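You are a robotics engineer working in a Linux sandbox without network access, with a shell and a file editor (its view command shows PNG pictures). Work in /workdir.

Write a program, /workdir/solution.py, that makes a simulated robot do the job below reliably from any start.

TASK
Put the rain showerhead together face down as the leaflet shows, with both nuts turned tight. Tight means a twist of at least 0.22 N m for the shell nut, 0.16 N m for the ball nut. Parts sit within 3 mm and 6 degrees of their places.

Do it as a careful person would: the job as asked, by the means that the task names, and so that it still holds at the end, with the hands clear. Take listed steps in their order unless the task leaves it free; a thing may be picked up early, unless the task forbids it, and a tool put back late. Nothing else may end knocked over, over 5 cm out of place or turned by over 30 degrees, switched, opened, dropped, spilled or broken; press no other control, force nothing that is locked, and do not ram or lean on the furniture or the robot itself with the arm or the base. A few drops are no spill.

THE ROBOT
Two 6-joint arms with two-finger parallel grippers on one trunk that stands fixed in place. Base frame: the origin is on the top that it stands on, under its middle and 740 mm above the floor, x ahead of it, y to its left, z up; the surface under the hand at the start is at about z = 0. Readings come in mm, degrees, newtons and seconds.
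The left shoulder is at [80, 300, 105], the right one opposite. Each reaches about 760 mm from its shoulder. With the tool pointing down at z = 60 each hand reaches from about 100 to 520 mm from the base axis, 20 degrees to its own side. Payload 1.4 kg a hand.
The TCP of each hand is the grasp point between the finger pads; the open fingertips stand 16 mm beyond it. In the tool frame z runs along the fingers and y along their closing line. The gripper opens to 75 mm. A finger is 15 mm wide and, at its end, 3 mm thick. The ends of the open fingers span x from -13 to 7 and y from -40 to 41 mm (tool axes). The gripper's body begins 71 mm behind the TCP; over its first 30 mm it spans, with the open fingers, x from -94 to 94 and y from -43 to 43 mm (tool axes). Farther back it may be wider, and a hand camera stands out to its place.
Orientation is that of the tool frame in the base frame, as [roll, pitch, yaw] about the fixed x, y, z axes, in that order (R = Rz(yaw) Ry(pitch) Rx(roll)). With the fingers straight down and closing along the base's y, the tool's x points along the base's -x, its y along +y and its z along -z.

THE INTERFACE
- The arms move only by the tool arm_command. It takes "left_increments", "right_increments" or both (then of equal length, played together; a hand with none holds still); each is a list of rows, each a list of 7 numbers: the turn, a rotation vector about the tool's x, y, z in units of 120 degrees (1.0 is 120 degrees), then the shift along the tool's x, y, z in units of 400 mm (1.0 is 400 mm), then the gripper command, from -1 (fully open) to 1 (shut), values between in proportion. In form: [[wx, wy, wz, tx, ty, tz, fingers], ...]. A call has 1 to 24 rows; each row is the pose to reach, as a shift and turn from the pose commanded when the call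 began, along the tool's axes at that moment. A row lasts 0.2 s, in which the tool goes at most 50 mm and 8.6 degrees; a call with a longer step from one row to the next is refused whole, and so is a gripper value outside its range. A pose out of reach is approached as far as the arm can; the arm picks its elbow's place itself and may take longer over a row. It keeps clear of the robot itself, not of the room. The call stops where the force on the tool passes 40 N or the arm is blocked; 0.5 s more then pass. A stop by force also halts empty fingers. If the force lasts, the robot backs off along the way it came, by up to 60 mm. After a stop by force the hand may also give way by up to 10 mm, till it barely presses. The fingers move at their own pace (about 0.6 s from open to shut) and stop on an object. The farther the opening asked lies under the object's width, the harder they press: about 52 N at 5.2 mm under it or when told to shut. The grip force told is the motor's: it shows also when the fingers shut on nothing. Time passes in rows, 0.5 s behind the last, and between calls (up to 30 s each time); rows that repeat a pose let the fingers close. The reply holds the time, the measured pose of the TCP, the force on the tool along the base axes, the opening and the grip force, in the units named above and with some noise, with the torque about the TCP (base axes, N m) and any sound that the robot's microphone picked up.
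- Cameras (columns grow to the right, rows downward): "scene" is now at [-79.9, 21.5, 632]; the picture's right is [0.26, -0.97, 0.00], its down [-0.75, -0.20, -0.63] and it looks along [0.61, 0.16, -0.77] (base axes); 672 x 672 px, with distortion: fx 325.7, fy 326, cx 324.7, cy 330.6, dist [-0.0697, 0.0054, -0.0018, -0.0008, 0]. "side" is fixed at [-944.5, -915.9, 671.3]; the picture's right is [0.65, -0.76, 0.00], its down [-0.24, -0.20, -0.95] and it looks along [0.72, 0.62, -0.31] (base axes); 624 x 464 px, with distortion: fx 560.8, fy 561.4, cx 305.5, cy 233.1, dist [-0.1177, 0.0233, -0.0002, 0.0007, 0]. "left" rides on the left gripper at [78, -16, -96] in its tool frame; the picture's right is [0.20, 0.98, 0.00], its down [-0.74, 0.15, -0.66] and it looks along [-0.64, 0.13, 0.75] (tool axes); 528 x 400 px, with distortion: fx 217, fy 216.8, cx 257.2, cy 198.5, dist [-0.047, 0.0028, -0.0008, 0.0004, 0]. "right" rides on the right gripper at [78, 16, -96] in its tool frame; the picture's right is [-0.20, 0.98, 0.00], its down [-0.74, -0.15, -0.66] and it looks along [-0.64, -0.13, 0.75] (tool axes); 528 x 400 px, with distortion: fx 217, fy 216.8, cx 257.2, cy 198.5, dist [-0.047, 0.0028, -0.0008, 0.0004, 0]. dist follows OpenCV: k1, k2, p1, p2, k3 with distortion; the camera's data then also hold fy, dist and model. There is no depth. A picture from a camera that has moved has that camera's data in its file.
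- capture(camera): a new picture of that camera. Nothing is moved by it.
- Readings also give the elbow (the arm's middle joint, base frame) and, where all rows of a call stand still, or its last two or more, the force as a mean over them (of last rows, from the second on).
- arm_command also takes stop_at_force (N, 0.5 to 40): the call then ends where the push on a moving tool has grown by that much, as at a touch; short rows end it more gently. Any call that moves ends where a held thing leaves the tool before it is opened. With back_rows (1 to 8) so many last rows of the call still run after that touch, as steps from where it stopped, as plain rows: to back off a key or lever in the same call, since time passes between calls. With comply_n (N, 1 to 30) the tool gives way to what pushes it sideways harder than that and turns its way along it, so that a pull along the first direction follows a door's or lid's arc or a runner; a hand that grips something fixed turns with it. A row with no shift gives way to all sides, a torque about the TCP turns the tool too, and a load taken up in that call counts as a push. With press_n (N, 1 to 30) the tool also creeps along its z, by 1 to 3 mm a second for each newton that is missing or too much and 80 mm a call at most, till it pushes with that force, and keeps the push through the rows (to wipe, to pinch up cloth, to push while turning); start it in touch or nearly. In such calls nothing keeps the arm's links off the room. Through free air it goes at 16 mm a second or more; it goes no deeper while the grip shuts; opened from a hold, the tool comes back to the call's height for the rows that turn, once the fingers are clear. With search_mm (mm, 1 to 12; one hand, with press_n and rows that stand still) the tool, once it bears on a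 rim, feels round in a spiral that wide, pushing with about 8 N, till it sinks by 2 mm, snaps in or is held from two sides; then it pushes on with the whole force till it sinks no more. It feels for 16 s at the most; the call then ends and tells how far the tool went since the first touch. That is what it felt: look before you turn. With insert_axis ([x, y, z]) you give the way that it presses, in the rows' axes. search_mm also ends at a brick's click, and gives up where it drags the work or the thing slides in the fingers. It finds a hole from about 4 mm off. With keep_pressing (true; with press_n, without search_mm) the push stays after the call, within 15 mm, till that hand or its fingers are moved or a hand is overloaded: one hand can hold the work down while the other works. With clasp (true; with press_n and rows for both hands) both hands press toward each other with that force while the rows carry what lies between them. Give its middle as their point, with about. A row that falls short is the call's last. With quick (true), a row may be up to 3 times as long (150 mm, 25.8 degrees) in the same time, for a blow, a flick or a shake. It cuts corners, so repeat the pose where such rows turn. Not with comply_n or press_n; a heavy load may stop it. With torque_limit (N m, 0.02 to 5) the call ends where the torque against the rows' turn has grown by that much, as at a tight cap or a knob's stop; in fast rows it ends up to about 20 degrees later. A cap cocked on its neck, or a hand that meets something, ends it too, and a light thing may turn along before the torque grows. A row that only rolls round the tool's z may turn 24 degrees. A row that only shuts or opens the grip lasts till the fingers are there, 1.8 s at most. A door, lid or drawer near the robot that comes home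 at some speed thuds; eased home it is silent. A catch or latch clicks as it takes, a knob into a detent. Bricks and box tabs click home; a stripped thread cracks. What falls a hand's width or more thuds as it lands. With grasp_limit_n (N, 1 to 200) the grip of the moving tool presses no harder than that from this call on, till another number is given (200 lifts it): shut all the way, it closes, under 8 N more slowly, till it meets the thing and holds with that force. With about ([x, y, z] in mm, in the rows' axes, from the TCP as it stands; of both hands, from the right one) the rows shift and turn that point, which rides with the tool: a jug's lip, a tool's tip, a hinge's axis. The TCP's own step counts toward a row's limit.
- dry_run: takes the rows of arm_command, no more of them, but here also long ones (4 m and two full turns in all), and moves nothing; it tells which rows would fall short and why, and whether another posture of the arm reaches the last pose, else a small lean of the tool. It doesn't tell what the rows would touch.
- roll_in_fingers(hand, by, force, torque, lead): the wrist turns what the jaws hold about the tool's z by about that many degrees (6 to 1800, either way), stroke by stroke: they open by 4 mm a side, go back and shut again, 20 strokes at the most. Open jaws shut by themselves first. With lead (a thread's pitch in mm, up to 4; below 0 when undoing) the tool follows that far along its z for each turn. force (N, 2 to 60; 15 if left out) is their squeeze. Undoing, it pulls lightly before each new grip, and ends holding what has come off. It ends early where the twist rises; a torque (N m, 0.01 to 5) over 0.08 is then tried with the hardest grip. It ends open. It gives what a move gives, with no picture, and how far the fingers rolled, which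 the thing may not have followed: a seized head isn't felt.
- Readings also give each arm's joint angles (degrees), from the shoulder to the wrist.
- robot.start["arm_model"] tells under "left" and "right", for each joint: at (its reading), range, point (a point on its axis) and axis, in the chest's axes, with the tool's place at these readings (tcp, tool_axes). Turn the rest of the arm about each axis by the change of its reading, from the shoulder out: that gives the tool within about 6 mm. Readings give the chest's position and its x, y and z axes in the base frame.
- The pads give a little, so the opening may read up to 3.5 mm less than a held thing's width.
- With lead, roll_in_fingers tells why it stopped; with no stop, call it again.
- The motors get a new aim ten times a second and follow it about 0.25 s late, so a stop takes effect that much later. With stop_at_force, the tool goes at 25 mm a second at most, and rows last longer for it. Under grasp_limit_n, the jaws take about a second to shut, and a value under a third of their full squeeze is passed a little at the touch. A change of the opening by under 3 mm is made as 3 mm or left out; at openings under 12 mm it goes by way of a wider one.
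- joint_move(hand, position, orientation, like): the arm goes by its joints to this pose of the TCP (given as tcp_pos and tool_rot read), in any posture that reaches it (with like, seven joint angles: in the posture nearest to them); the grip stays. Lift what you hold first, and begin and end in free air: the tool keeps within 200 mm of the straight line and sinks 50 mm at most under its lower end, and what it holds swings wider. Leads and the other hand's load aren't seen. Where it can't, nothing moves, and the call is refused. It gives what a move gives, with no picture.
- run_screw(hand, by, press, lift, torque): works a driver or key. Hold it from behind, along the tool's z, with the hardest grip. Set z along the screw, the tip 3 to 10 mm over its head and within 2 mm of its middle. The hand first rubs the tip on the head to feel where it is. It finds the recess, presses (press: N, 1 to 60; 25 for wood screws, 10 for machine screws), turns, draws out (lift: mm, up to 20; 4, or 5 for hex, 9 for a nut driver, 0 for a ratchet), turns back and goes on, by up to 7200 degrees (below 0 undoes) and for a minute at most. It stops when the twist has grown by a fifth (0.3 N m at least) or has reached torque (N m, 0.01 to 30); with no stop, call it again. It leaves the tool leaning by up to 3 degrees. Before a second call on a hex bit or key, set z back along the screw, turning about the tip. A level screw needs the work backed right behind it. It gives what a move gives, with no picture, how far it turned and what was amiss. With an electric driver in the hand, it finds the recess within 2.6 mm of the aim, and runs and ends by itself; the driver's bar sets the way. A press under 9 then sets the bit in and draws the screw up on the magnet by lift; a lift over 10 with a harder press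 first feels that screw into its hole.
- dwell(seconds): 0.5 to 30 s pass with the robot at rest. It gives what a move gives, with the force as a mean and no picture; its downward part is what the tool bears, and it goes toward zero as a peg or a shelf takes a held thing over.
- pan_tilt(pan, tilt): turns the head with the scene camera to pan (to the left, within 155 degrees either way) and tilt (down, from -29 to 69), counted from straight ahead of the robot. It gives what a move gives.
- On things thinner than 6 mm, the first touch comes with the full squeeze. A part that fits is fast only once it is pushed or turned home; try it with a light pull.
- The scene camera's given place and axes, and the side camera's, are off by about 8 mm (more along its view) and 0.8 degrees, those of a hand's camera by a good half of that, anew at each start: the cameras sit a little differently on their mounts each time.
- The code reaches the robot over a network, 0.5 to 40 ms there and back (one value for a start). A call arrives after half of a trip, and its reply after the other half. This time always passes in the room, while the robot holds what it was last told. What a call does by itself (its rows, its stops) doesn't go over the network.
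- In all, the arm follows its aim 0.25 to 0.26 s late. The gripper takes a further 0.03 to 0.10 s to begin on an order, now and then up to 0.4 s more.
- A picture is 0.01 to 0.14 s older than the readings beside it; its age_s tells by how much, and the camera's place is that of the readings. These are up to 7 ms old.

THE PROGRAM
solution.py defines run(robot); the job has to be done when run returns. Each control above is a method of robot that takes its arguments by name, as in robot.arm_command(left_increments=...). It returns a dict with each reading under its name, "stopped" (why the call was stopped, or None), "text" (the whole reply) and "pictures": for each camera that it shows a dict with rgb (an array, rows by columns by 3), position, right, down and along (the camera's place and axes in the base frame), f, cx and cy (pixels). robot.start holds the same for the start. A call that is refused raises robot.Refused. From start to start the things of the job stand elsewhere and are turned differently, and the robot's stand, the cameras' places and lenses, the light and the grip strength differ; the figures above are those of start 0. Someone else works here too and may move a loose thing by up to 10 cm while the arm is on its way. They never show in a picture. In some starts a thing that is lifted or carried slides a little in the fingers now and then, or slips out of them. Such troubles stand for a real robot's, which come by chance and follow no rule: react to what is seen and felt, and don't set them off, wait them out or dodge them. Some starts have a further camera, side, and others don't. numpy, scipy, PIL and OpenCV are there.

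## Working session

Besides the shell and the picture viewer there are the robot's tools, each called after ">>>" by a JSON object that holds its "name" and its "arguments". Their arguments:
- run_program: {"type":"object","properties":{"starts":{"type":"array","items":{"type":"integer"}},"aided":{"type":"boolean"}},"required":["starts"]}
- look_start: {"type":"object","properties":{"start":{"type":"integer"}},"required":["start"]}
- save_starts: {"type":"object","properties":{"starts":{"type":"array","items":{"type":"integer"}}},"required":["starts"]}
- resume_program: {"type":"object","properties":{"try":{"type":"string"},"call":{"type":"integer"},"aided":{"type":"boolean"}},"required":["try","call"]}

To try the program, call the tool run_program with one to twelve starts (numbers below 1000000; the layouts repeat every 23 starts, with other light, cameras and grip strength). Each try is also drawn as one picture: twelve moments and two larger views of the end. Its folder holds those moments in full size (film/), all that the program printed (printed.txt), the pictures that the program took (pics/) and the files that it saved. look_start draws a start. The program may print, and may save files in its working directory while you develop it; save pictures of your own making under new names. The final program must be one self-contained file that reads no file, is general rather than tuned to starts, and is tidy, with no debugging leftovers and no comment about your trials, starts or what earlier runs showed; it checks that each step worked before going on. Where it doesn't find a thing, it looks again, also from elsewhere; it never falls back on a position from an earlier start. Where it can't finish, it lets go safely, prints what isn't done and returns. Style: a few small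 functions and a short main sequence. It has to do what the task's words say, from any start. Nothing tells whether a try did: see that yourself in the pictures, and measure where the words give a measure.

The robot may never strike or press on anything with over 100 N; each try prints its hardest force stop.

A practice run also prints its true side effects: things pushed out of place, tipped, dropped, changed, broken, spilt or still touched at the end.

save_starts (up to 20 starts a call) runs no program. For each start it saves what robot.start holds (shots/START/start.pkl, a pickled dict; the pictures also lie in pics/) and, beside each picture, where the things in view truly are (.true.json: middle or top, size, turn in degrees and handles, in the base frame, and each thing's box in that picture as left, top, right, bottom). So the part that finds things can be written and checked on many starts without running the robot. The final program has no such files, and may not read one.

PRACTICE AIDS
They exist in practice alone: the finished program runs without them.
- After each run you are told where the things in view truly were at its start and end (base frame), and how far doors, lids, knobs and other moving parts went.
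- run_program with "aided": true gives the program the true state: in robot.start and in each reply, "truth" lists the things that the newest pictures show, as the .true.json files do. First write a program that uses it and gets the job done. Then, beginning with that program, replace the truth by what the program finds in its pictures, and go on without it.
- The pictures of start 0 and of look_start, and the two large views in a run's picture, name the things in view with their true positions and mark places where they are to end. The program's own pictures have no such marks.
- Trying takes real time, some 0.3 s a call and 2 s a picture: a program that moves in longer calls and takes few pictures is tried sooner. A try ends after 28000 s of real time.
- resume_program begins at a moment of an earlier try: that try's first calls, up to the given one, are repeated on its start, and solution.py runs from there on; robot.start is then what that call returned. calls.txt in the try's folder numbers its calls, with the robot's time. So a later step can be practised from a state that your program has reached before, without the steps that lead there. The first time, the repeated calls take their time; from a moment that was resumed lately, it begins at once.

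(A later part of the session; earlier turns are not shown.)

```bash
cd /workdir && cat src/a_geometry.py src/b_shapes.py src/c_vision.py
```

```text
"""Puts the rain showerhead together, face down, in the leaflet's order."""
from collections import namedtuple
from contextlib import suppress
from types import SimpleNamespace

import cv2
import numpy as np
from scipy import ndimage
from scipy.linalg import block_diag
from scipy.spatial import ConvexHull
from scipy.spatial.transform import Rotation

# ---------------------------------------------------------------- geometry
# Lengths are in mm, angles in degrees, poses are 4 x 4 matrices.

UP = np.array([0.0, 0.0, 1.0])


def pose(position=(0, 0, 0), rotation=np.eye(3)):
    T = np.eye(4)
    T[:3, :3], T[:3, 3] = rotation, position
    return T


def turn(vector):
    return cv2.Rodrigues(np.radians(np.asarray(vector, float)))[0]


def turn_vector(rotation):
    return Rotation.from_matrix(rotation).as_rotvec(degrees=True)


def inverse(T):
    return pose(-T[:3, :3].T @ T[:3, 3], T[:3, :3].T)


def apply(T, points):
    return np.asarray(points, float) @ T[:3, :3].T + T[:3, 3]


def upright(position, yaw=0.0):
    return pose(position, turn([0, 0, yaw]))


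def raised(T, height):
    return pose([0, 0, height]) @ T


def nudged(T, change):
    """T shifted by change[:3] and turned by change[3:], both in its own axes."""
    return T @ pose(change[:3], turn(change[3:]))


def difference(A, B):
    """The change that nudges A onto B."""
    D = inverse(A) @ B
    return np.r_[D[:3, 3], turn_vector(D[:3, :3])]


def bearing(vector):
    return np.degrees(np.arctan2(vector[1], vector[0]))


def heading(angle):
    return np.array([np.cos(np.radians(angle)), np.sin(np.radians(angle)), 0.0])


def wrap(angle, period=360.0):
    return (angle + period / 2) % period - period / 2


def norm(v):
    return np.linalg.norm(v, axis=-1)


def unit(v):
    return v / np.maximum(norm(v), 1e-9)[..., None]


# -------------------------------------------------------------- kinematics
# Joints: swing, shoulder, elbow, wrist pitch, wrist yaw, roll. Poses count from the arm's foot.

BASES = {"left": np.array([60.0, 300.0, 0.0]), "right": np.array([60.0, -300.0, 0.0])}
SHOULDER = np.array([20.0, 0.0, 105.0])
UPPER_ARM = np.array([0.0, 0.0, 264.0])
FOREARM = np.array([-60.0, 0.0, 245.0])
WRIST = np.array([0.0, 0.0, 74.0])
HAND = np.array([44.0, 0.0, 166.3])
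JOINT_LOW = np.array([-145.0, -85.0, 3.0, -87.5, -86.0, -117.5])
JOINT_HIGH = np.array([145.0, 115.0, 172.0, 87.5, 86.0, 117.5])


def chain(q):
    """The shoulder, elbow, two wrist points and TCP, and the tool's rotation."""
    swing = turn([0, 0, q[0]])
    points = [swing @ SHOULDER]
    for link, pitch in zip((UPPER_ARM, FOREARM, WRIST), np.cumsum(q[1:4])):
        R = swing @ turn([0, pitch, 0])
        points.append(points[-1] + R @ link)
    R = R @ turn([q[4], 0, 0]) @ turn([0, 0, q[5]])
    return np.array(points + [points[-1] + R @ HAND]), R


def forward(q):
    points, R = chain(q)
    return pose(points[-1], R)


def joints_for(T):
    """Joint angles for a tool pose; beyond reach the elbow comes out under its limit."""
    centre = T[:3, 3] - T[:3, :3] @ HAND
    swing = bearing(centre)
    M = turn([0, 0, -swing]) @ T[:3, :3]
    pitch = np.degrees(np.arctan2(M[0, 2], M[2, 2])) % 360
    yaw = -np.degrees(np.arcsin(np.clip(M[1, 2], -1, 1)))
    roll = np.degrees(np.arctan2(M[1, 0], M[1, 1]))
    x, _, z = turn([0, 0, -swing]) @ centre - turn([0, pitch, 0]) @ WRIST - SHOULDER
    a, b = norm(UPPER_ARM), norm(FOREARM)
    bend = np.arccos(np.clip((x * x + z * z - a * a - b * b) / (2 * a * b), -1, 1))
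    shoulder = np.degrees(np.arctan2(x, z) - np.arctan2(b * np.sin(bend), a + b * np.cos(bend)))
    elbow = np.degrees(bend - np.arctan2(FOREARM[0], FOREARM[2]))
    return np.array([swing, shoulder, elbow, pitch - shoulder - elbow, yaw, roll])


def spare_travel(q):
    return min((q - JOINT_LOW).min(), (JOINT_HIGH - q).min())


def gravity_torques(q):
    """About what the arm's weight puts on each joint, in N m."""
    points, R = chain(np.r_[0, q[1:]])
    centres = np.vstack([(points[:3] + points[1:4]) / 2, points[3] + R @ [10, 0, 70]])
    weights = np.array([0.0128, 0.0098, 0.0059, 0.0088])
    x, y = (centres[3] - points[3])[:2] * weights[3]
    pitching = [weights[k:] @ (centres[k:, 0] - points[k, 0]) for k in range(3)]
    return np.array([0, *pitching, -y * np.cos(np.radians(q[1:4].sum())), R[:, 2] @ [-y, x, 0]])


def pointing(position, facing, lean=0.0):
    """A tool pose with the fingers down, leaning forward along the bearing that its camera faces."""
    return pose(position, turn([0, 0, facing]) @ turn([0, 180 - lean, 0]))
from a_geometry import *

# ------------------------------------------------------------------ shapes
# A mark is a short piece of something visible: its point, its direction and its look.

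EDGE, BRIGHT_LINE, DARK_LINE = 0, 1, 2


def circle(radius, z, look=EDGE, centre=(0, 0, 0), span=360):
    count = int(min(radius * span / 180 + 10, 60))
    a = np.radians((np.arange(count) + 0.5) / count * span - span / 2)
    points = np.c_[radius * np.cos(a), radius * np.sin(a), z + 0 * a] + centre
    return np.c_[points, -np.sin(a), np.cos(a), 0 * a, look + 0 * a]


def stroke(start, end, count, look=EDGE):
    start, end = np.array([start, end], float)
    points = start + np.outer((np.arange(count) + 0.5) / count, end - start)
    return np.c_[points, np.tile([*unit(end - start), look], (count, 1))]


def dot(radius, angle, z):
    point = heading(angle) * radius + UP * z
    return np.vstack([stroke(point - axis, point + axis, 1, DARK_LINE) for axis in np.eye(3)[:2]])


def mirrored(*marks):
    return np.vstack([np.vstack(marks) * [1, side, 1, 1, side, 1, 1] for side in (1, -1)])


def sixfold(*marks):
    m = np.vstack(marks)
    turns = [turn([0, 0, 60 * k]) for k in range(6)]
    return np.vstack([np.c_[m[:, :3] @ R, m[:, 3:6] @ R, m[:, 6]] for R in turns])


class Block:
    """A convex solid."""

    def __init__(self, corners):
        self.corners = np.array(corners, float)
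        self.planes = np.unique(ConvexHull(self.corners).equations.round(4), axis=0)

    def hides(self, points, eye, margin=2.0):
        near, far = (p @ self.planes[:, :3].T + self.planes[:, 3] - margin for p in (points, eye))
        crossing = near / (near - far + 1e-9)
        enters = np.where(near > far, crossing, 0).max(1, initial=0)
        return enters < np.where(near > far, 1, crossing).min(1, initial=1)


class Balls:
    """A solid made of balls (x, y, z, radius)."""

    def __init__(self, balls):
        self.balls = balls

    def hides(self, points, eye):
        balls = self.balls[norm(self.balls[:, :3] - eye) > 190]
        centres, rays = balls[:, :3] - eye, unit(points - eye)
        along = np.clip(rays @ centres.T, 0, norm(points - eye)[:, None])
        return np.any(norm(along[..., None] * rays[:, None] - centres) < balls[:, 3], axis=1)


class Shape:
    """A turned part, from its profile of (radius, height), with the origin under its middle."""

    def __init__(self, profile, colour=None, marks=None, extra=(), slab=None, period=0):
        self.profile = np.array(profile, float)
        self.colour, self.slab, self.period = colour, slab, period
        corners = [circle(r, z) for r, z in profile if r > 0]
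        self.marks = np.vstack([*(marks or corners), *extra])
        self.radius = max(norm(self.marks[:, :2]).max(), self.profile[:, 0].max())
        self.height = self.profile[:, 1].max()
        self.tiers = [(self.radius, min(self.height, 13)), *[(r, z) for r, z in profile if z > 13]]
        self.middle = UP * self.height / 2
        self.extent = np.hypot(self.radius, self.height / 2)
        section = np.zeros((320, 320), np.uint8)
        cv2.fillPoly(section, [np.int32(self.profile * 4 + [0, 4])], 1)
        self.section = cv2.erode(section, np.ones((3, 3))) > 0
        steps = np.diff(self.profile, axis=0)
        self.walls = np.array([[*(start + step * (k + 0.5) / count), *unit(step[::-1] * [1, -1])]
                               for start, step in zip(self.profile, steps)
                               for count in [int(norm(step) / 3.14) + 1] for k in range(count)])
        self.points = self.surface()

    def hides(self, points, eye):
        hidden = self.slab.hides(points, eye, -0.3) if self.slab else np.zeros(len(points), bool)
        rays = unit(eye - points)
        along = np.sum((self.middle - points) * rays, axis=1)
        half = np.sqrt(np.maximum(self.extent ** 2 + along ** 2 - norm(self.middle - points) ** 2, 0))
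        near = (half > 0) & (along + half > 0)
        steps = np.linspace(np.maximum(along - half, 0.7), along + half, int(self.extent * 0.6) + 12).T[near]
        x, y, z = np.moveaxis(points[near, None] + steps[..., None] * rays[near, None], 2, 0)
        cells = np.clip([z * 4 + 4.5, np.sqrt(x * x + y * y) * 4 + 0.5], 0, 319).astype(int)
        hidden[near] |= self.section[tuple(cells)].any(1)
        return hidden

    def outline(self, eye):
        """The marks, and the lines along which the outer walls turn away from the eye."""
        r, z, out, up = self.walls[self.walls[:, 2] > 0.1].T
        cosine = (out * r + up * (z - eye[2])) / (out * norm(eye[:2]) + 1e-9)
        marks = [self.marks]
        for side in (1, -1):
            a = np.arctan2(eye[1], eye[0]) + side * np.arccos(np.clip(cosine, -1, 1))
            points = np.c_[r * np.cos(a), r * np.sin(a), z]
            along = unit(np.cross(np.c_[out * np.cos(a), out * np.sin(a), up], points - eye))
            marks.append(np.c_[points, along, EDGE + 0 * a][np.abs(cosine) < 1])
        return np.vstack(marks)

    def surface(self):
        points = np.vstack([circle(r, z)[::3, :3] for r, z in self.walls[:, :2]])
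        if self.slab:
            top = self.slab.corners[self.slab.corners[:, 2] > 0]
            points = np.vstack([points[::3], top * [0.5, 0.5, 1], top * [0.85, 0.85, 1]])
        return points[::len(points) // 120 + 1]


def ring(inner, outer, bottom, top, colour):
    return Shape([(inner, bottom), (outer, bottom), (outer, top), (inner, top)], colour)


def face_plate(covered=False):
    rows = [(35, 11), (46, 17), (56, 7), (56, 20), (65, 10), (65, 21)]
    sector = sixfold(mirrored(*[dot(r, angle, 3.3) for r, angle in rows]), dot(46, 0, 3.3), dot(65, 0, 3.3),
                     stroke(heading(30) * 30 + UP * 8.6, heading(30) * 68 + UP * 8.6, 6, BRIGHT_LINE))
    face = [sector, circle(73.7, 12.9, BRIGHT_LINE), circle(26.3, 8.9, BRIGHT_LINE), circle(13, 3.3), circle(13, 46.1)]
    profile = [(0, 0), (75, 0), (75, 13), (72, 13), (72, 3), (13, 3), (13, 76), (10, 76), (10, 70), (0, 70)]
    return Shape(profile, marks=[circle(12.5, 75.6), circle(10.1, 75.5)], extra=face * (not covered), period=60 * (not covered))


def nozzle_pad():
    """The origin is under the boss and x points to the plate's rim."""
    inner, outer = np.array([-19.8, 13.4, 0]), np.array([13, 32.5, 0])
    marks = [circle(3.8, 19.5)]
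    for z in (0.8, 8.4):
        arc = circle(70, z, centre=(-47.7, 0, 0), span=54)[::2]
        marks += [arc, mirrored(stroke(inner + UP * z, outer + UP * z, 9),
                                stroke(inner + UP * z, inner * [1, 0, 0] + UP * z, 3))]
    plan = np.vstack([arc[:, :3] * [1, 1, 0], inner, outer, inner * [1, -1, 0], outer * [1, -1, 0]])
    slab = Block(np.vstack([plan + UP * 0.8, plan + UP * 8.4]))
    return Shape([(3, 8), (6.2, 8), (6.2, 18), (3.8, 19.5)], "blue", marks, slab=slab, period=360)


def spreader_disc():
    holes = sixfold(circle(7.9, 4.3, centre=(48, 0, 0)))
    profile = [(13.5, 1.4), (69.0, 1.4), (69.0, 4.0), (19.8, 4.0), (19.8, 14.1), (13.5, 14.1)]
    return Shape(profile, "white", extra=[holes], period=60)


def back_shell():
    dome = [(21 + 54 * k, 23.4 - (23.4 - 5.0) * k ** 2.6) for k in np.linspace(1, 0, 19)]
    profile = [(72, 0), (75, 0), *dome, (21, 34.3), (13.3, 34.3), (13.3, 20)]
    return Shape(profile, marks=[circle(75.1, 5.0), circle(21, 23.4), circle(21, 34.3), circle(13.3, 34.3)])


def ball_joint():
    ball = [(12.3 * np.sin(a), 8.3 - 12.3 * np.cos(a)) for a in np.radians(np.arange(48, 141, 13))]
    profile = [(0, 0), *ball, (8, 20.6), (10.2, 20.6), (10.2, 38), (7.0, 38.6), (7.0, 30), (0, 30)]
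    return Shape(profile, marks=[circle(10.2, 20.6), circle(9.7, 38.6), circle(7.0, 38.6)])


def ball_nut():
    profile = [(14, 0), (17.4, 0), (17.4, 31), (11.0, 31.8), (11.0, 29), (14, 29)]
    return Shape(profile, marks=[circle(17.4, -0.2), circle(17.3, 30.9), circle(11.0, 31.8)])


SHAPES = {
    "face plate": face_plate(),
    "jet ring": ring(13.6, 23.9, 0.4, 8.3, "black"),
    "nozzle pad": nozzle_pad(),
    "spreader disc": spreader_disc(),
    "stem seal": ring(13.5, 18.9, 0.7, 7.6, "red"),
    "back shell": back_shell(),
    "shell nut": ring(13.4, 20.9, 0.5, 10.3, "brass"),
    "flow limiter": ring(0, 8.9, 0.5, 11.2, "green"),
    "ball seat": ring(9.4, 12.8, 0.3, 9.2, "yellow"),
    "ball joint": ball_joint(),
    "ball nut": ball_nut(),
    "inlet strainer": Shape([(0, 0.6), (6.3, 0.6), (6.3, 7.9), (9.5, 7.9), (9.5, 15.3), (6.0, 15.3), (0, 15.3)], "orange"),
}
RIBS = ring(13, 72, 0, 9, None)    # the plate's ribs hide what lies lower between them

# The gripper in the tool frame; a finger's y counts from its inner face.
FINGER = np.array([(x, y, z) for z, back, front, thick in
                   [(16, -5, 6, 3), (6, -16, 6, 4), (-42, -55, 7, 20), (-64, -94, 7, 22)]
                   for x in (back, front) for y in (0, thick)])
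FINGERS = {side: Block(FINGER * [1, side, 1]) for side in (1, -1)}
FINGER_EDGES = np.vstack([stroke((5.7, 3.5, 12.3), (6.1, 7.6, -12), 10), stroke((6.1, 7.6, -12), (6.4, 14.9, -30), 8),
                          stroke((-16.5, 0.6, 6), (-33.6, 0.6, -20), 10), stroke((5.7, 1.3, 15.6), (5.7, 2.3, 15.6), 3)])
PALM = Block([(x, y, z) for x in (-85, -5) for y in (-45, 45) for z in (-55, -90)])
TIP = np.array([0.0, 0.0, 16.0])


def gripper_balls(gap):
    """Balls (x, y, z, radius) that cover the fingers, the palm, the wrist and the camera."""
    finger = [(0, 2, 11, 5), (-4, 3, 0, 9), (-3, 5, -16, 10), (-20, 5, -16, 10), (-6, 9, -35, 14),
              (-32, 9, -35, 14), (-6, 10, -55, 15), (-32, 10, -55, 15), (-58, 10, -55, 15), (-82, 10, -66, 15)]
    fingers = [(x, side * (y + gap / 2), z, r) for x, y, z, r in finger for side in (1, -1)]
    return np.array(fingers + [(-44, 0, -100, 45), (-44, 0, -160, 45), (15, 0, -120, 15), (45, 0, -115, 18),
                               (87, 15, -106, 22), (87, -15, -106, 22)])
from b_shapes import *

# ---------------------------------------------------------------- pictures

HUES = {"red": (3, 11), "orange": (21, 10), "brass": (37, 12), "yellow": (44, 12),
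        "green": (122, 35), "blue": (203, 25)}


def sample(image, pixels, how=cv2.INTER_LINEAR):
    flat = np.float32(pixels).reshape(len(pixels), -1, 2)
    values = cv2.remap(image, flat, None, how, borderMode=cv2.BORDER_REPLICATE)
    return values.reshape(pixels.shape[:-1] + image.shape[2:])


def ramp(value, low, high):
    return np.clip((value - low) / (high - low), 0, 1)


class Picture:
    """A camera picture with the grey of the table made neutral, and its edge directions."""

    def __init__(self, data):
        self.focal = np.array([data["f"], data.get("fy", data["f"])])
        self.centre = np.array([data["cx"], data["cy"]])
        self.lens = np.array(data.get("dist", [0.0] * 5), float)
        rgb = np.float32(data["rgb"])
        self.size = np.array(rgb.shape[1::-1])
        some = cv2.resize(rgb, (48, 48), interpolation=cv2.INTER_AREA).reshape(-1, 3) + 1
        dark = some[some.sum(1) <= np.median(some.sum(1))]
        self.rgb = rgb / np.median(dark / dark.mean(1, keepdims=True), axis=0)
        self.level = np.median(dark.max(1))
        self.soft = cv2.GaussianBlur(self.rgb, (0, 0), 0.8)
        dx, dy = (cv2.Sobel(self.soft, -1, *order, scale=1 / 8) for order in ((1, 0), (0, 1)))
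        tensor = [cv2.transform(product, np.full((1, 3), 1 / 3)) for product in (dx * dx, dy * dy, dx * dy)]
        xx, yy, xy = (cv2.GaussianBlur(t, (0, 0), 0.7) for t in tensor)
        self.grain = max(np.sqrt(np.percentile((xx + yy)[::4, ::4], 35)), 0.3)
        self.slope = np.sqrt(xx + yy)
        self.directions = np.dstack([xx - yy, 2 * xy]) / (xx + yy + (3 * self.grain) ** 2)[..., None]

    def project(self, points):
        x, y = np.clip(points[:, :2] / np.maximum(points[:, 2:], 1), -1.8, 1.8).T
        k1, k2, p1, p2, k3 = self.lens
        s = x * x + y * y
        radial = 1 + s * (k1 + s * (k2 + s * k3)) + 2 * (p1 * y + p2 * x)
        return np.c_[x * radial + p2 * s, y * radial + p1 * s] * self.focal + self.centre

    def ray(self, pixel):
        flat = ((pixel - self.centre) / self.focal).reshape(1, 1, 2)
        return unit(np.r_[cv2.undistortPoints(flat, np.eye(3), self.lens).ravel(), 1])

    def shows(self, points, border=4):
        pixels = self.project(points)
        return (points[:, 2] > 20) & np.all((pixels > border) & (pixels < self.size - border), axis=1)

    def marks(self, T, marks):
        """Where marks appear, and the direction across them."""
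        pixels = self.project(apply(T, marks[:, :3]))
        along = unit(self.project(apply(T, marks[:, :3] + 0.1 * marks[:, 3:6])) - pixels)
        return pixels, along[:, ::-1] * [1, -1]

    def likeness(self, colour, pixels):
        """From 0 to 1: how well the picture has this colour at rows of pixels."""
        hue, saturation, value = cv2.split(cv2.cvtColor(sample(self.soft, pixels), cv2.COLOR_RGB2HSV))
        if colour == "white":
            return ramp(value / self.level, 1.6, 2.3) * ramp(saturation, 0.4, 0.25)
        if colour == "black":
            return ramp(value / self.level, 2.0, 1.4)
        middle, width = HUES[colour]
        return ramp(np.abs(wrap(hue - middle)), 1.5 * width, 0.7 * width) * ramp(saturation, 0.15, 0.3)

    def offsets(self, pixels, across, looks, reach):
        """For each mark: how far across it the best match lies, and how clear that is."""
        steps = np.arange(-6.5, 6.6, 0.5)
        line = pixels[:, None] + steps[:, None] * across[:, None]
        beside = (across[:, ::-1] * [1, -1])[:, None] * 0.8
        strip = sum(sample(self.rgb, line + k * beside, cv2.INTER_CUBIC) for k in (-1, 0, 1)) / 3
        slope = norm(ndimage.gaussian_filter1d(strip, 1.3, axis=1, order=1)) * 2 / np.sqrt(3)
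        grey = strip.mean(2)
        ridge = ndimage.gaussian_filter1d(grey, 1.6, axis=1) - ndimage.gaussian_filter1d(grey, 3.5, axis=1)
        response = np.choose(looks.astype(int)[:, None], [slope, ridge, -ridge])[:, 3:-3]
        before, here, after = response[:, :-2], response[:, 1:-1], response[:, 2:]
        peaks = np.maximum(here, 0) * (here >= before) * (here > after)
        best = np.arange(len(pixels)), (peaks * np.exp(-(steps[4:-4] / reach) ** 2)).argmax(1)
        between = (after - before)[best] / np.maximum((2 * here - before - after)[best], 1e-6) / 4
        clarity = peaks[best] ** 2 / (peaks[best] ** 2 + (4 * self.grain) ** 2)
        return steps[4:-4][best[1]] + np.clip(between, -0.25, 0.25), clarity

    def agreement(self, T, marks):
        """The share of the marks that the picture shows where T has them."""
        offsets, clarity = self.offsets(*self.marks(T, marks), marks[:, 6], 1.5)
        return np.mean(clarity * (np.abs(offsets) < 0.8))

    def slide(self, T, marks, spread, colour=None, surface=()):
        """T moved across the picture, within its spread, to where the marks match best; and their score."""
        middle = marks[:, :3].mean(0, keepdims=True)
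        centre = apply(T, middle)
        pixel = self.project(centre)[0]
        moves = np.array([self.project(apply(nudged(T, d), middle))[0] - pixel for d in np.eye(6)])
        spread = moves.T @ spread @ moves + np.eye(2)
        wide, high = np.minimum(3.5 * np.sqrt(np.diag(spread)), 45).astype(int)
        shifts = np.mgrid[-wide:wide + 1, -high:high + 1].reshape(2, -1).T
        distance = np.sum(shifts @ np.linalg.inv(spread) * shifts, axis=1)
        keep = (distance < 13) & ((shifts.sum(1) % 2 == 0) | (len(shifts) < 600))
        shifts, distance = shifts[keep], distance[keep]
        lines = marks[marks[:, 6] != DARK_LINE]
        pixels, across = self.marks(T, lines[::len(lines) // 120 + 1] if len(lines) else marks)
        x, y = across.T
        found = sample(self.directions, pixels[:, None] + shifts)
        score = np.einsum("msk,mk->s", found, np.c_[x * x - y * y, 2 * x * y]) / len(pixels)
        if colour and len(surface):
            score += 0.6 * (self.likeness(colour, self.project(apply(T, surface))[:, None] + shifts).mean(0) - 1)
        best = np.argmax(score - 0.012 * distance)
        return pose(self.ray(pixel + shifts[best]) * norm(centre) - centre[0]) @ T, score[best]

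    def refine(self, T, marks, expected, spread):
        """Fits T to the marks' matches. Gives it with what they tell of it, and the share that agrees."""
        prior = np.linalg.inv(spread + np.diag([0.3] * 3 + [0.1] * 3))
        for reach in (3.0, 2.5, 2.0, 1.5, 1.5, None):
            pixels, across = self.marks(T, marks)
            offsets, clarity = self.offsets(pixels, across, marks[:, 6], reach or 1.5)
            shifted = [self.project(apply(T, marks[:, :3] + axis)) - pixels for axis in np.eye(3) * 0.1]
            pull = np.einsum("amk,mk->ma", shifted, across) * 10
            slopes = np.c_[pull, np.radians(np.cross(marks[:, :3], pull))]
            weights = clarity / (1 + (offsets / (0.33 * (reach or 1.5))) ** 2)
            weighted = slopes.T * weights / (0.3 ** 2 * (1 + weights.sum() / 20))
            information, tug = weighted @ slopes, weighted @ offsets
            if reach:
                T = nudged(T, np.linalg.solve(information + prior, tug + prior @ difference(T, expected)))
        change = difference(expected, T)
        return SimpleNamespace(T=T, information=information, tug=tug, marks=marks, surprise=change @ prior @ change,
                               agreement=np.mean(clarity * (np.abs(offsets) < 0.8)))
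```

```bash
cd /workdir && cat src/d_world.py src/e_arm.py
```

```text
from c_vision import *

# ------------------------------------------------- what is known, and how well
# One Kalman filter holds the arms' errors, the cameras' mounts and the parts' poses.


def carried(T):
    """Takes a small shift and turn from T's own axes to those of its parent."""
    R = T[:3, :3]
    A = np.kron(np.eye(2), R)
    A[:3, 3:] = np.radians(np.cross(T[:3, 3], R.T).T)
    return A


class Body:
    """Something whose pose T is counted from its parent: the room, a hand or the plate."""

    def __init__(self, world, T, sigmas, parent=None):
        self.world, self.T, self.parent = world, T, parent
        self.slot = world.add(self, sigmas)

    def pose(self):
        return self.parent.pose() @ self.T if self.parent else self.T

    def position(self):
        return self.pose()[:3, 3]

    def hangs_from(self, other):
        return self.parent is other or bool(self.parent and self.parent.hangs_from(other))

    def adjust(self, change):
        self.T = nudged(self.T, change)

    def freedom(self):
        return np.eye(6)

    def motions(self):
        """How the body moves in the room with each unknown of the filter."""
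        J = self.parent.motions() if self.parent else np.zeros((6, len(self.world.spread)))
        J[:, self.slot] += carried(self.pose()) @ self.freedom()
        return J

    def seen_from(self, other=None):
        """Its pose as counted from another body, and how that changes with each unknown."""
        T, J = self.pose(), self.motions()
        if other is None:
            return T, carried(inverse(T)) @ J
        return inverse(other.pose()) @ T, carried(inverse(T)) @ (J - other.motions())

    def loosen(self, sigmas):
        self.world.spread[self.slot, self.slot] += np.diag(np.square(sigmas))

    def loosen_along(self, change):
        self.world.spread[self.slot, self.slot] += np.outer(change, change)

    def reset(self, T, sigmas, parent=None):
        self.T, self.parent = T, parent
        self.world.spread[self.slot] = self.world.spread[:, self.slot] = 0
        self.loosen(sigmas)

    def attach(self, parent):
        F = np.eye(len(self.world.spread))
        self.T, F[self.slot] = self.seen_from(parent)
        self.parent, self.world.spread = parent, F @ self.world.spread @ F.T

    def assume(self, other, T, sigmas):
        """Takes in that the body is at T from the other, within sigmas along and about its own axes."""
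        self.world.learn(self, other, T, np.diag(np.asarray(sigmas, float) ** -2))


class Part(Body):
    def __init__(self, world, name):
        super().__init__(world, np.eye(4), np.zeros(6))
        self.name, self.shape, self.known, self.squash = name, SHAPES[name], False, 0.0

    def forget(self):
        self.known, self.squash = False, 0.0
        self.reset(self.pose(), np.zeros(6))

    def squashed(self, marks):
        """The marks as the fingers, which close along y, press them out of shape."""
        across = self.T[1, :3]
        return marks - np.outer((marks[:, :3] - self.shape.middle) @ across * self.squash, np.r_[across, 0, 0, 0, 0])


class World:
    def __init__(self):
        self.bodies, self.spread = [], np.zeros((0, 0))
        self.arms, self.done, self.doubts = [], [], []
        self.parts = [Part(self, name) for name in SHAPES for _ in range(6 if name == "nozzle pad" else 1)]
        self.plate = self.parts[0]

    def assembly(self):
        return [self.plate] + [part for part in self.parts if part.parent is self.plate]

    def missing(self):
        return [part for part in self.parts if not part.known]

    def add(self, body, sigmas):
        self.bodies.append(body)
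        self.spread = block_diag(self.spread, np.diag(np.square(sigmas)))
        return slice(len(self.spread) - len(sigmas), len(self.spread))

    def learn(self, body, other, T, information, tug=0):
        """Takes in that the body was found at T as counted from the other."""
        done = np.zeros(len(self.spread))
        for _ in range(3):
            expected, H = body.seen_from(other)
            gain = self.spread @ H.T @ np.linalg.inv(np.eye(6) + information @ H @ self.spread @ H.T)
            change = gain @ (information @ (difference(expected, T) + H @ done) + tug) - done
            for each in self.bodies:
                each.adjust(change[each.slot])
            done += change
            if np.abs(change).max() < 0.7:
                break
        spread = self.spread - gain @ information @ (H @ self.spread)
        self.spread = (spread + spread.T) / 2

    def solids(self):
        solids = [(part.pose(), part.shape) for part in self.parts if part.known]
        for arm in self.arms:
            solids += [(arm.pose() @ pose([0, side * arm.gap / 2, 0]), FINGERS[side]) for side in FINGERS]
            solids += [(arm.pose(), PALM), (np.eye(4), arm.links())]
        return solids

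    def in_sight(self, picture, camera, points, screens=()):
        C = camera.pose()
        free = picture.shows(apply(inverse(C), points))
        for T, solid in [*self.solids(), *screens]:
            if free.any():
                free[free] = ~solid.hides(*(apply(inverse(T), p) for p in (points[free], C[:3, 3])))
        return free

    def showing(self, picture, camera, part, T):
        """The marks and the surface points that show of a part at T from the camera."""
        marks, points = part.shape.outline(inverse(T)[:3, 3]), part.shape.points
        screens = [(self.plate.pose(), RIBS)] * (self.plate.known and part is not self.plate)
        free = self.in_sight(picture, camera, apply(camera.pose() @ T, np.vstack([marks[:, :3], points])), screens)
        return part.squashed(marks[free[:len(marks)]]), points[free[len(marks):]]

    def match(self, picture, camera, part, guesses=((0,) * 6,)):
        """Fits the part to the picture near where it is expected; None if too little of it shows."""
        expected, H = part.seen_from(camera)
        spread, shape, tries = H @ self.spread @ H.T, part.shape, []
        if not picture.shows(apply(expected, [shape.middle]), -shape.radius / 2)[0]:
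            return None
        for T in [nudged(expected, guess) for guess in guesses]:
            marks, surface = self.showing(picture, camera, part, T)
            if len(marks) >= 14:
                tries.append((*picture.slide(T, marks, spread, shape.colour, surface), marks, surface))
        if not tries:
            return None
        T, _, marks, surface = max(tries, key=lambda each: each[1])
        found = picture.refine(T, marks, expected, spread)
        if shape.period == 60 and spread[5, 5] > 25:
            T = max((found.T @ upright(0, yaw) for yaw in np.arange(-30, 30, 1.2)), key=lambda T: picture.agreement(T, shape.marks))
            turned = self.showing(picture, camera, part, T)[0]
            found = picture.refine(T, turned, expected, spread) if len(turned) >= 14 else found
        depth = np.r_[inverse(found.T)[:3, 3] * (0.002 + part.squash / 5), 0, 0, 0]
        blur = np.eye(6) + found.information @ np.outer(depth, depth)
        found.information, found.tug = np.linalg.solve(blur, found.information), np.linalg.solve(blur, found.tug)
        found.colour = 1.0
        if shape.colour and len(surface):
            found.colour = picture.likeness(shape.colour, picture.project(apply(found.T, surface))[None]).mean()
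        needed = 0.4 + 0.02 * min(np.sqrt(np.trace(spread[:3, :3])), 6)
        found.good = found.agreement > needed and found.colour > 0.5 and found.surprise < 25
        return found

    def observe(self, picture, camera, parts, guesses=((0,) * 6,)):
        """Learns from each of the parts that the picture shows where expected, and gives those."""
        seen = []
        for part in parts:
            found = self.match(picture, camera, part, guesses)
            if found and found.good:
                self.learn(part, camera, found.T, found.information, found.tug)
                seen.append(part)
        return seen
from d_world import *

# -------------------------------------------------------------------- arms

FRICTION = np.array([0.4, 0.38, 0.55, 0.75, 0.6, 0.6])    # how far a joint trails its aim
BINDING = np.array([0, 0.08, 0.08, 0.5, 0.5, 0.5])        # and how much farther for each N m
STIFFNESS = np.repeat([1.4, 0.175], 3)                    # N m for each degree short of its aim
OFFSET = np.array([0.7, 0.7, 1.0, 3.5, 2.0, 4.0])         # how far its zero may be out
SAG = np.array([0, 0.04, 0.04, 0.35, 0.7, 0.3])           # how far it gives for each N m
BACKLASH = np.array([0.11, 0.04, 0, 0.05, 0.09, 0.09])
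WANDER = np.array([0.08, 0.06, 0.06, 0.1, 0.1, 0.1])      # what these leave unexplained
FIXTURES = [(0, 0, 50, 700)] + [(x, y, 72, 150) for x, y, _ in BASES.values()]    # x, y, radius, height


class Trouble(Exception):
    """A step did not work out."""


def camera_pose(data):
    U, _, V = np.linalg.svd(np.array([data["right"], data["down"], data["along"]], float).T)
    return pose(data["position"], U @ V)


def eased(start, end, pace=1.0):
    """A path between two sets of joint angles that starts and ends gently."""
    distance = norm(forward(end)[:3, 3] - forward(start)[:3, 3])
    count = int(max(distance / 40, np.abs(end - start).max() / 9, norm(difference(forward(start), forward(end))[3:]) / 10) / pace) + 2
    return [start + (end - start) * (1 - np.cos(np.pi * (k + 1) / count)) / 2 for k in range(count)]


class Arm(Body):
    """An arm; as a body it is the tool frame, where it truly is."""

    def __init__(self, world, robot, hand):
        self.robot, self.hand, self.base = robot, hand, BASES[hand]
        self.inward = -np.sign(self.base[1])
        foot = Body(world, pose(self.base, turn([0.15, -0.9, 0])), [12, 8, 5, 0.3, 0.4, 0.1])
        super().__init__(world, np.eye(4), np.r_[OFFSET, SAG / 2 + 0.02, [0.04] * 6, WANDER], foot)
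        self.errors = np.array([np.zeros(6), SAG, -BACKLASH, np.zeros(6)])
        self.lead, self.least_kick = np.array([-FRICTION, FRICTION]), np.array([[1.3, 1.1]] * 2)
        self.q = self.aim = self.angles(robot.start)
        self.side, self.fingers, self.load = np.zeros(6), -1.0, None
        self.read(robot.start)
        mount = inverse(pose(self.base) @ forward(self.q)) @ camera_pose(robot.start["pictures"][hand])
        self.camera = Body(world, mount, [3.5, 3.5, 7, 0.35, 0.35, 0.35], self)
        world.arms.append(self)

    def angles(self, reply):
        R = Rotation.from_euler("xyz", reply[self.hand + "_tool_rot"], degrees=True).as_matrix()
        return joints_for(pose(reply[self.hand + "_tcp_pos"] - self.base, R))

    def read(self, reply):
        q = self.angles(reply)
        kept = 0.95 * np.exp(-np.abs(q - self.q) / 15)
        scale = np.ones(len(self.world.spread))
        scale[self.slot][-6:] = kept
        self.world.spread *= np.outer(scale, scale)
        self.errors[3] *= kept
        self.loosen(np.r_[np.zeros(18), WANDER * np.sqrt(1 - kept ** 2)])
        self.side, self.q = self.causes(q)[2], q
        self.gap, self.squeeze = reply[self.hand + "_finger_gap"], reply[self.hand + "_gripper_force"]
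        self.adjust(np.zeros(24))

    def causes(self, q):
        return np.array([np.ones(6), gravity_torques(q), np.clip(self.side + (q - self.q) / 0.2, -1, 1), np.ones(6)])

    def true_angles(self, q):
        return q + np.sum(self.errors * self.causes(q), axis=0)

    def adjust(self, change):
        self.errors += change.reshape(4, 6)
        self.T = forward(self.true_angles(self.q))

    def freedom(self):
        q = self.true_angles(self.q)
        J = np.array([difference(self.T, forward(q + step)) for step in np.eye(6) * 0.01]).T * 100
        return np.hstack([J * cause for cause in self.causes(self.q)])

    def pose_at(self, q):
        return self.parent.T @ forward(self.true_angles(q))

    def joints_to(self, T):
        wanted = joints_for(inverse(self.parent.T) @ T)
        q = wanted - (self.true_angles(self.q) - self.q)
        return q + wanted - self.true_angles(q)

    def look(self, *parts):
        """Takes a picture and learns from the parts; gives those that were found."""
        self.picture = Picture(self.robot.capture(camera=self.hand)["pictures"][self.hand])
        return self.world.observe(self.picture, self.camera, parts)

    def links(self):
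        joints = np.vstack([np.zeros(3), chain(self.q)[0][:4]]) + self.base
        joints = np.vstack([joints, apply(self.pose(), [(-44, 0, -105), (70, 0, -120)])])
        centres = np.linspace(joints[:-1], joints[1:], 8).reshape(-1, 3)
        return Balls(np.c_[centres, np.tile([55, 48, 48, 42, 42, 25], 8)])

    def room(self, q, gap=None, ignore=()):
        """The least distance from the hand at q, and what it holds, to anything else."""
        balls = gripper_balls(self.gap if gap is None else gap)
        if self.load:
            rim = apply(self.load.T, circle(self.load.shape.radius * 0.9, 0)[::2, :3])
            balls = np.vstack([balls, np.c_[rim, np.zeros(len(rim))], np.r_[self.load.T[:3, 3], 0]])
        centres, radii = apply(self.pose_at(q), balls[:, :3]), balls[:, 3]
        posts = list(FIXTURES)
        for part in self.world.parts:
            if part.known and part not in ignore and not part.hangs_from(self):
                x, y, z = part.position()
                posts += [(x, y, radius, z + height) for radius, height in part.shape.tiers]
        posts = np.array(posts)
        beside, above = norm(centres[:, None, :2] - posts[:, :2]) - posts[:, 2], centres[:, 2:] - posts[:, 3]
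        limbs = np.c_[np.linspace(*chain(q)[0][:2], 8) + self.base, np.full(8, 50)]
        for other in self.world.arms:
            if other is not self and other not in ignore:
                theirs = gripper_balls(other.gap)
                limbs = np.vstack([limbs, np.c_[apply(other.pose(), theirs[:, :3]), theirs[:, 3] + 60]])
        to_limbs = (norm(centres[radii > 0, None] - limbs[:, :3]) - limbs[:, 3]).min(1) - radii[radii > 0]
        to_table = centres[:, 2] + 25 * (balls[:, 2] > -40)
        return min(to_limbs.min(), (np.minimum(np.maximum(beside, above).min(1), to_table) - radii).min())

    def call(self, control, **arguments):
        reply = getattr(self.robot, control)(**arguments)
        for arm in self.world.arms:
            arm.read(reply)
        return reply

    def set_aim(self, aim):
        """Aims at joint angles outright, whatever the arm was aiming at before."""
        T = pose(self.base) @ forward(aim)
        angles = Rotation.from_matrix(T[:3, :3]).as_euler("xyz", degrees=True)
        self.call("joint_move", hand=self.hand, position=T[:3, 3].tolist(), orientation=angles.tolist())
        self.aim = aim

    def play(self, aims, **options):
        aims = np.clip(aims, JOINT_LOW, JOINT_HIGH)
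        for chunk in np.array_split(aims, (len(aims) + 23) // 24):
            steps = np.array([difference(forward(self.aim), forward(q)) for q in chunk])
            rows = np.c_[steps[:, 3:] / 120, steps[:, :3] / 400, np.full(len(steps), self.fingers)]
            reply = self.call("arm_command", **{self.hand + "_increments": rows.tolist()}, **options)
            self.aim = chunk[-1]
            if reply["stopped"] or "out of reach" in reply["text"]:
                self.set_aim(self.q)
                raise Trouble(f"the {self.hand} arm stopped: {reply['stopped'] or 'out of reach'}")

    def led(self, q, sides):
        """The aim that takes the joints to q when they come from these sides."""
        return q + self.lead.mean(0) + sides * (np.ptp(self.lead, axis=0) / 2 + BINDING * np.abs(gravity_torques(q)))

    def follow(self, path, free=True):
        """Goes through joint angles, leading each joint by its friction; in free air that is learnt anew."""
        path = np.vstack([self.q, path])
        steps = np.diff(path, axis=0)
        sides = np.sign(steps) * (np.ptp(path, axis=0) > 0.25)
        aims = [self.led(path[0], 0.6 * sides[0]), *map(self.led, path[1:], sides)]
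        self.play(aims + aims[-1:], quick=True)
        if free:
            trail = self.aim - self.q - np.outer([-1, 1], BINDING * np.abs(gravity_torques(self.q)))
            moved = self.q - path[-min(len(path), 5)]
            self.lead += 0.3 * (trail - self.lead) * [moved < -0.3, moved > 0.3]
            self.lead = np.clip([np.minimum(self.lead[0], trail[0] + 0.2), np.maximum(self.lead[1], trail[1] - 0.2)], -2, 2)

    def straight(self, T, pace=12.0, free=True):
        start = self.pose()
        change = difference(start, T)
        count = int(max(norm(change[:3]) / pace, norm(change[3:]) / 6)) + 2
        self.follow([self.joints_to(nudged(start, change * (k + 1) / count)) for k in range(count)], free)

    def lifted(self, q, height):
        """Joint angles with the TCP at least that high: straight above, or else by leaning back."""
        T = forward(q)
        rise = height - T[2, 3]
        if rise < 5:
            return q
        above = joints_for(raised(T, rise))
        if spare_travel(above) > 3 and above[2] > 25:
            return above
        return self.lifted(q - [0, 4, 0, 1, 0, 0], height)

    def drawn_in(self, q):
        """Joint angles with the hand near enough to the arm's foot to swing round."""
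        T = forward(q)
        excess = norm(T[:2, 3]) - 345
        return joints_for(pose(-heading(bearing(T[:3, 3])) * excess) @ T) if excess > 45 else q

    def travel(self, T):
        """Goes to T over whatever is in the way."""
        goal = self.joints_to(T)
        needed = min(18, self.room(self.q) - 2, self.room(goal) - 2)
        hanging = self.position()[2] - self.load.position()[2] if self.load else TIP[2]
        far, swings = norm((T - self.pose())[:2, 3]) > 50, abs(goal[0] - self.q[0]) > 12
        for height in (0, 52, 75, 100, 125, 150, 175)[int(far):]:
            high = [self.lifted(q, height + hanging) for q in (self.q, goal)]
            stops = [self.q, high[0], *(map(self.drawn_in, high) if far and swings else ()), high[1], goal]
            legs = [(a, b) for a, b in zip(stops, stops[1:]) if a is not b]
            if all(self.room(q) >= needed for a, b in legs for q in np.linspace(a, b, 2 * len(eased(a, b)))):
                break
        self.follow([q for a, b in legs for q in eased(a, b, 0.6 if self.load else 1)])

    def wrist_correction(self, T, point):
        """The turns of shoulder, wrist pitch and wrist yaw that take a point of the tool to where T has it."""
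        here = apply(self.pose(), point)
        q = self.true_angles(self.q)
        J = np.array([apply(self.parent.T @ forward(q + 0.1 * np.eye(6)[j]), point) - here for j in (1, 3, 4)]).T * 10
        turns = np.linalg.solve(J, apply(T, point) - here)
        return turns, turns * norm(J.T)

    def poise(self, T, point, height, tolerance):
        """Waits that high over T, so that the shoulder alone brings the point down on its place."""
        for attempt in range(14):
            turns, misses = self.wrist_correction(T, point)
            goal = self.pose_at(self.joints_to(T) - [0, height * turns[0] / misses[0], 0, 0, 0, 0])
            askew = np.abs(difference(self.pose(), goal)[3:]).max()
            if misses[0] < 2 or attempt < 4 and (askew > 1.5 or abs(misses[0] - height) > 3 or norm(misses[1:]) > 5):
                self.straight(goal)
            elif np.abs(misses[1:]).max() > tolerance:
                self.nudge(np.clip(turns[1:], -0.8, 0.8) * (np.abs(misses[1:]) > 0.7 * tolerance))
            else:
                break

    def nudge(self, turns):
        """Pitches and yaws the wrist a little. A joint can't creep, so it gets a short kick."""
        start, still, sides = self.pose(), self.led(self.q, 0), np.sign(turns)
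        which = (sides > 0).astype(int), [0, 1]
        kick = np.r_[0, 0, 0, sides * self.least_kick[which] + 2.3 * turns, 0]
        self.play([still, still + kick, still], quick=True)
        short = (turns + self.wrist_correction(start, TIP)[0][1:]) * sides
        self.least_kick[which] = np.clip(self.least_kick[which] + np.clip(1.5 * short, -0.3, 0.3), 0.5, 2.5)

    def height_over(self, T, point):
        return (apply(self.pose(), point) - apply(T, point))[2]

    def dip(self, T, point, beyond=0.0):
        """Lowers the shoulder till the point is as low as T has it, or beyond; gives the height left."""
        turns, misses = self.wrist_correction(raised(T, -beyond), point)
        self.follow([self.q + [0, turns[0] * share, 0, 0, 0, 0] for share in (0.4, 0.75, 1)], free=not beyond)
        return self.height_over(T, point)

    def rise(self, height):
        """Goes straight up, as far as it can, till the TCP is that high."""
        for lift in np.arange(height - self.position()[2], 3, -5):
            if spare_travel(self.joints_to(raised(self.pose(), lift))) > 0:
                return self.straight(raised(self.pose(), lift))

    def pressing(self, q, point, force):
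        """How far the aim has to lie beyond q for a point of the tool to press down with that force."""
        heights = [apply(self.pose_at(q + step), point)[2] for step in np.eye(7, 6)]
        return -force * np.degrees(np.subtract(heights[:6], heights[6])) / 1000 / STIFFNESS

    def relax(self):
        self.play(np.linspace(self.aim, self.led(self.q, 0), 4)[1:], quick=True)

    def press(self, T, point, force):
        """Presses down toward T and eases off; gives the height left."""
        q = self.joints_to(T)
        self.play(np.linspace(self.aim, self.led(q, 0) + self.pressing(q, point, force), 6)[[1, 2, 3, 4, 5, 5]], quick=True)
        left = self.height_over(T, point)
        self.relax()
        return left

    def open(self, gap=75.0):
        self.fingers = 1 - min(gap, 75) / 37.5
        self.play([self.aim] * 2)

    def shut(self, force):
        self.fingers = 1.0
        self.play([self.aim] * 3, grasp_limit_n=force)


def rest(arm):
    facing = -5 * arm.inward
    T = pointing(arm.base + heading(facing) * 190 + UP * 140, facing, 10)
    if norm(T[:3, 3] - arm.position()) > 20:
        arm.travel(T)
```

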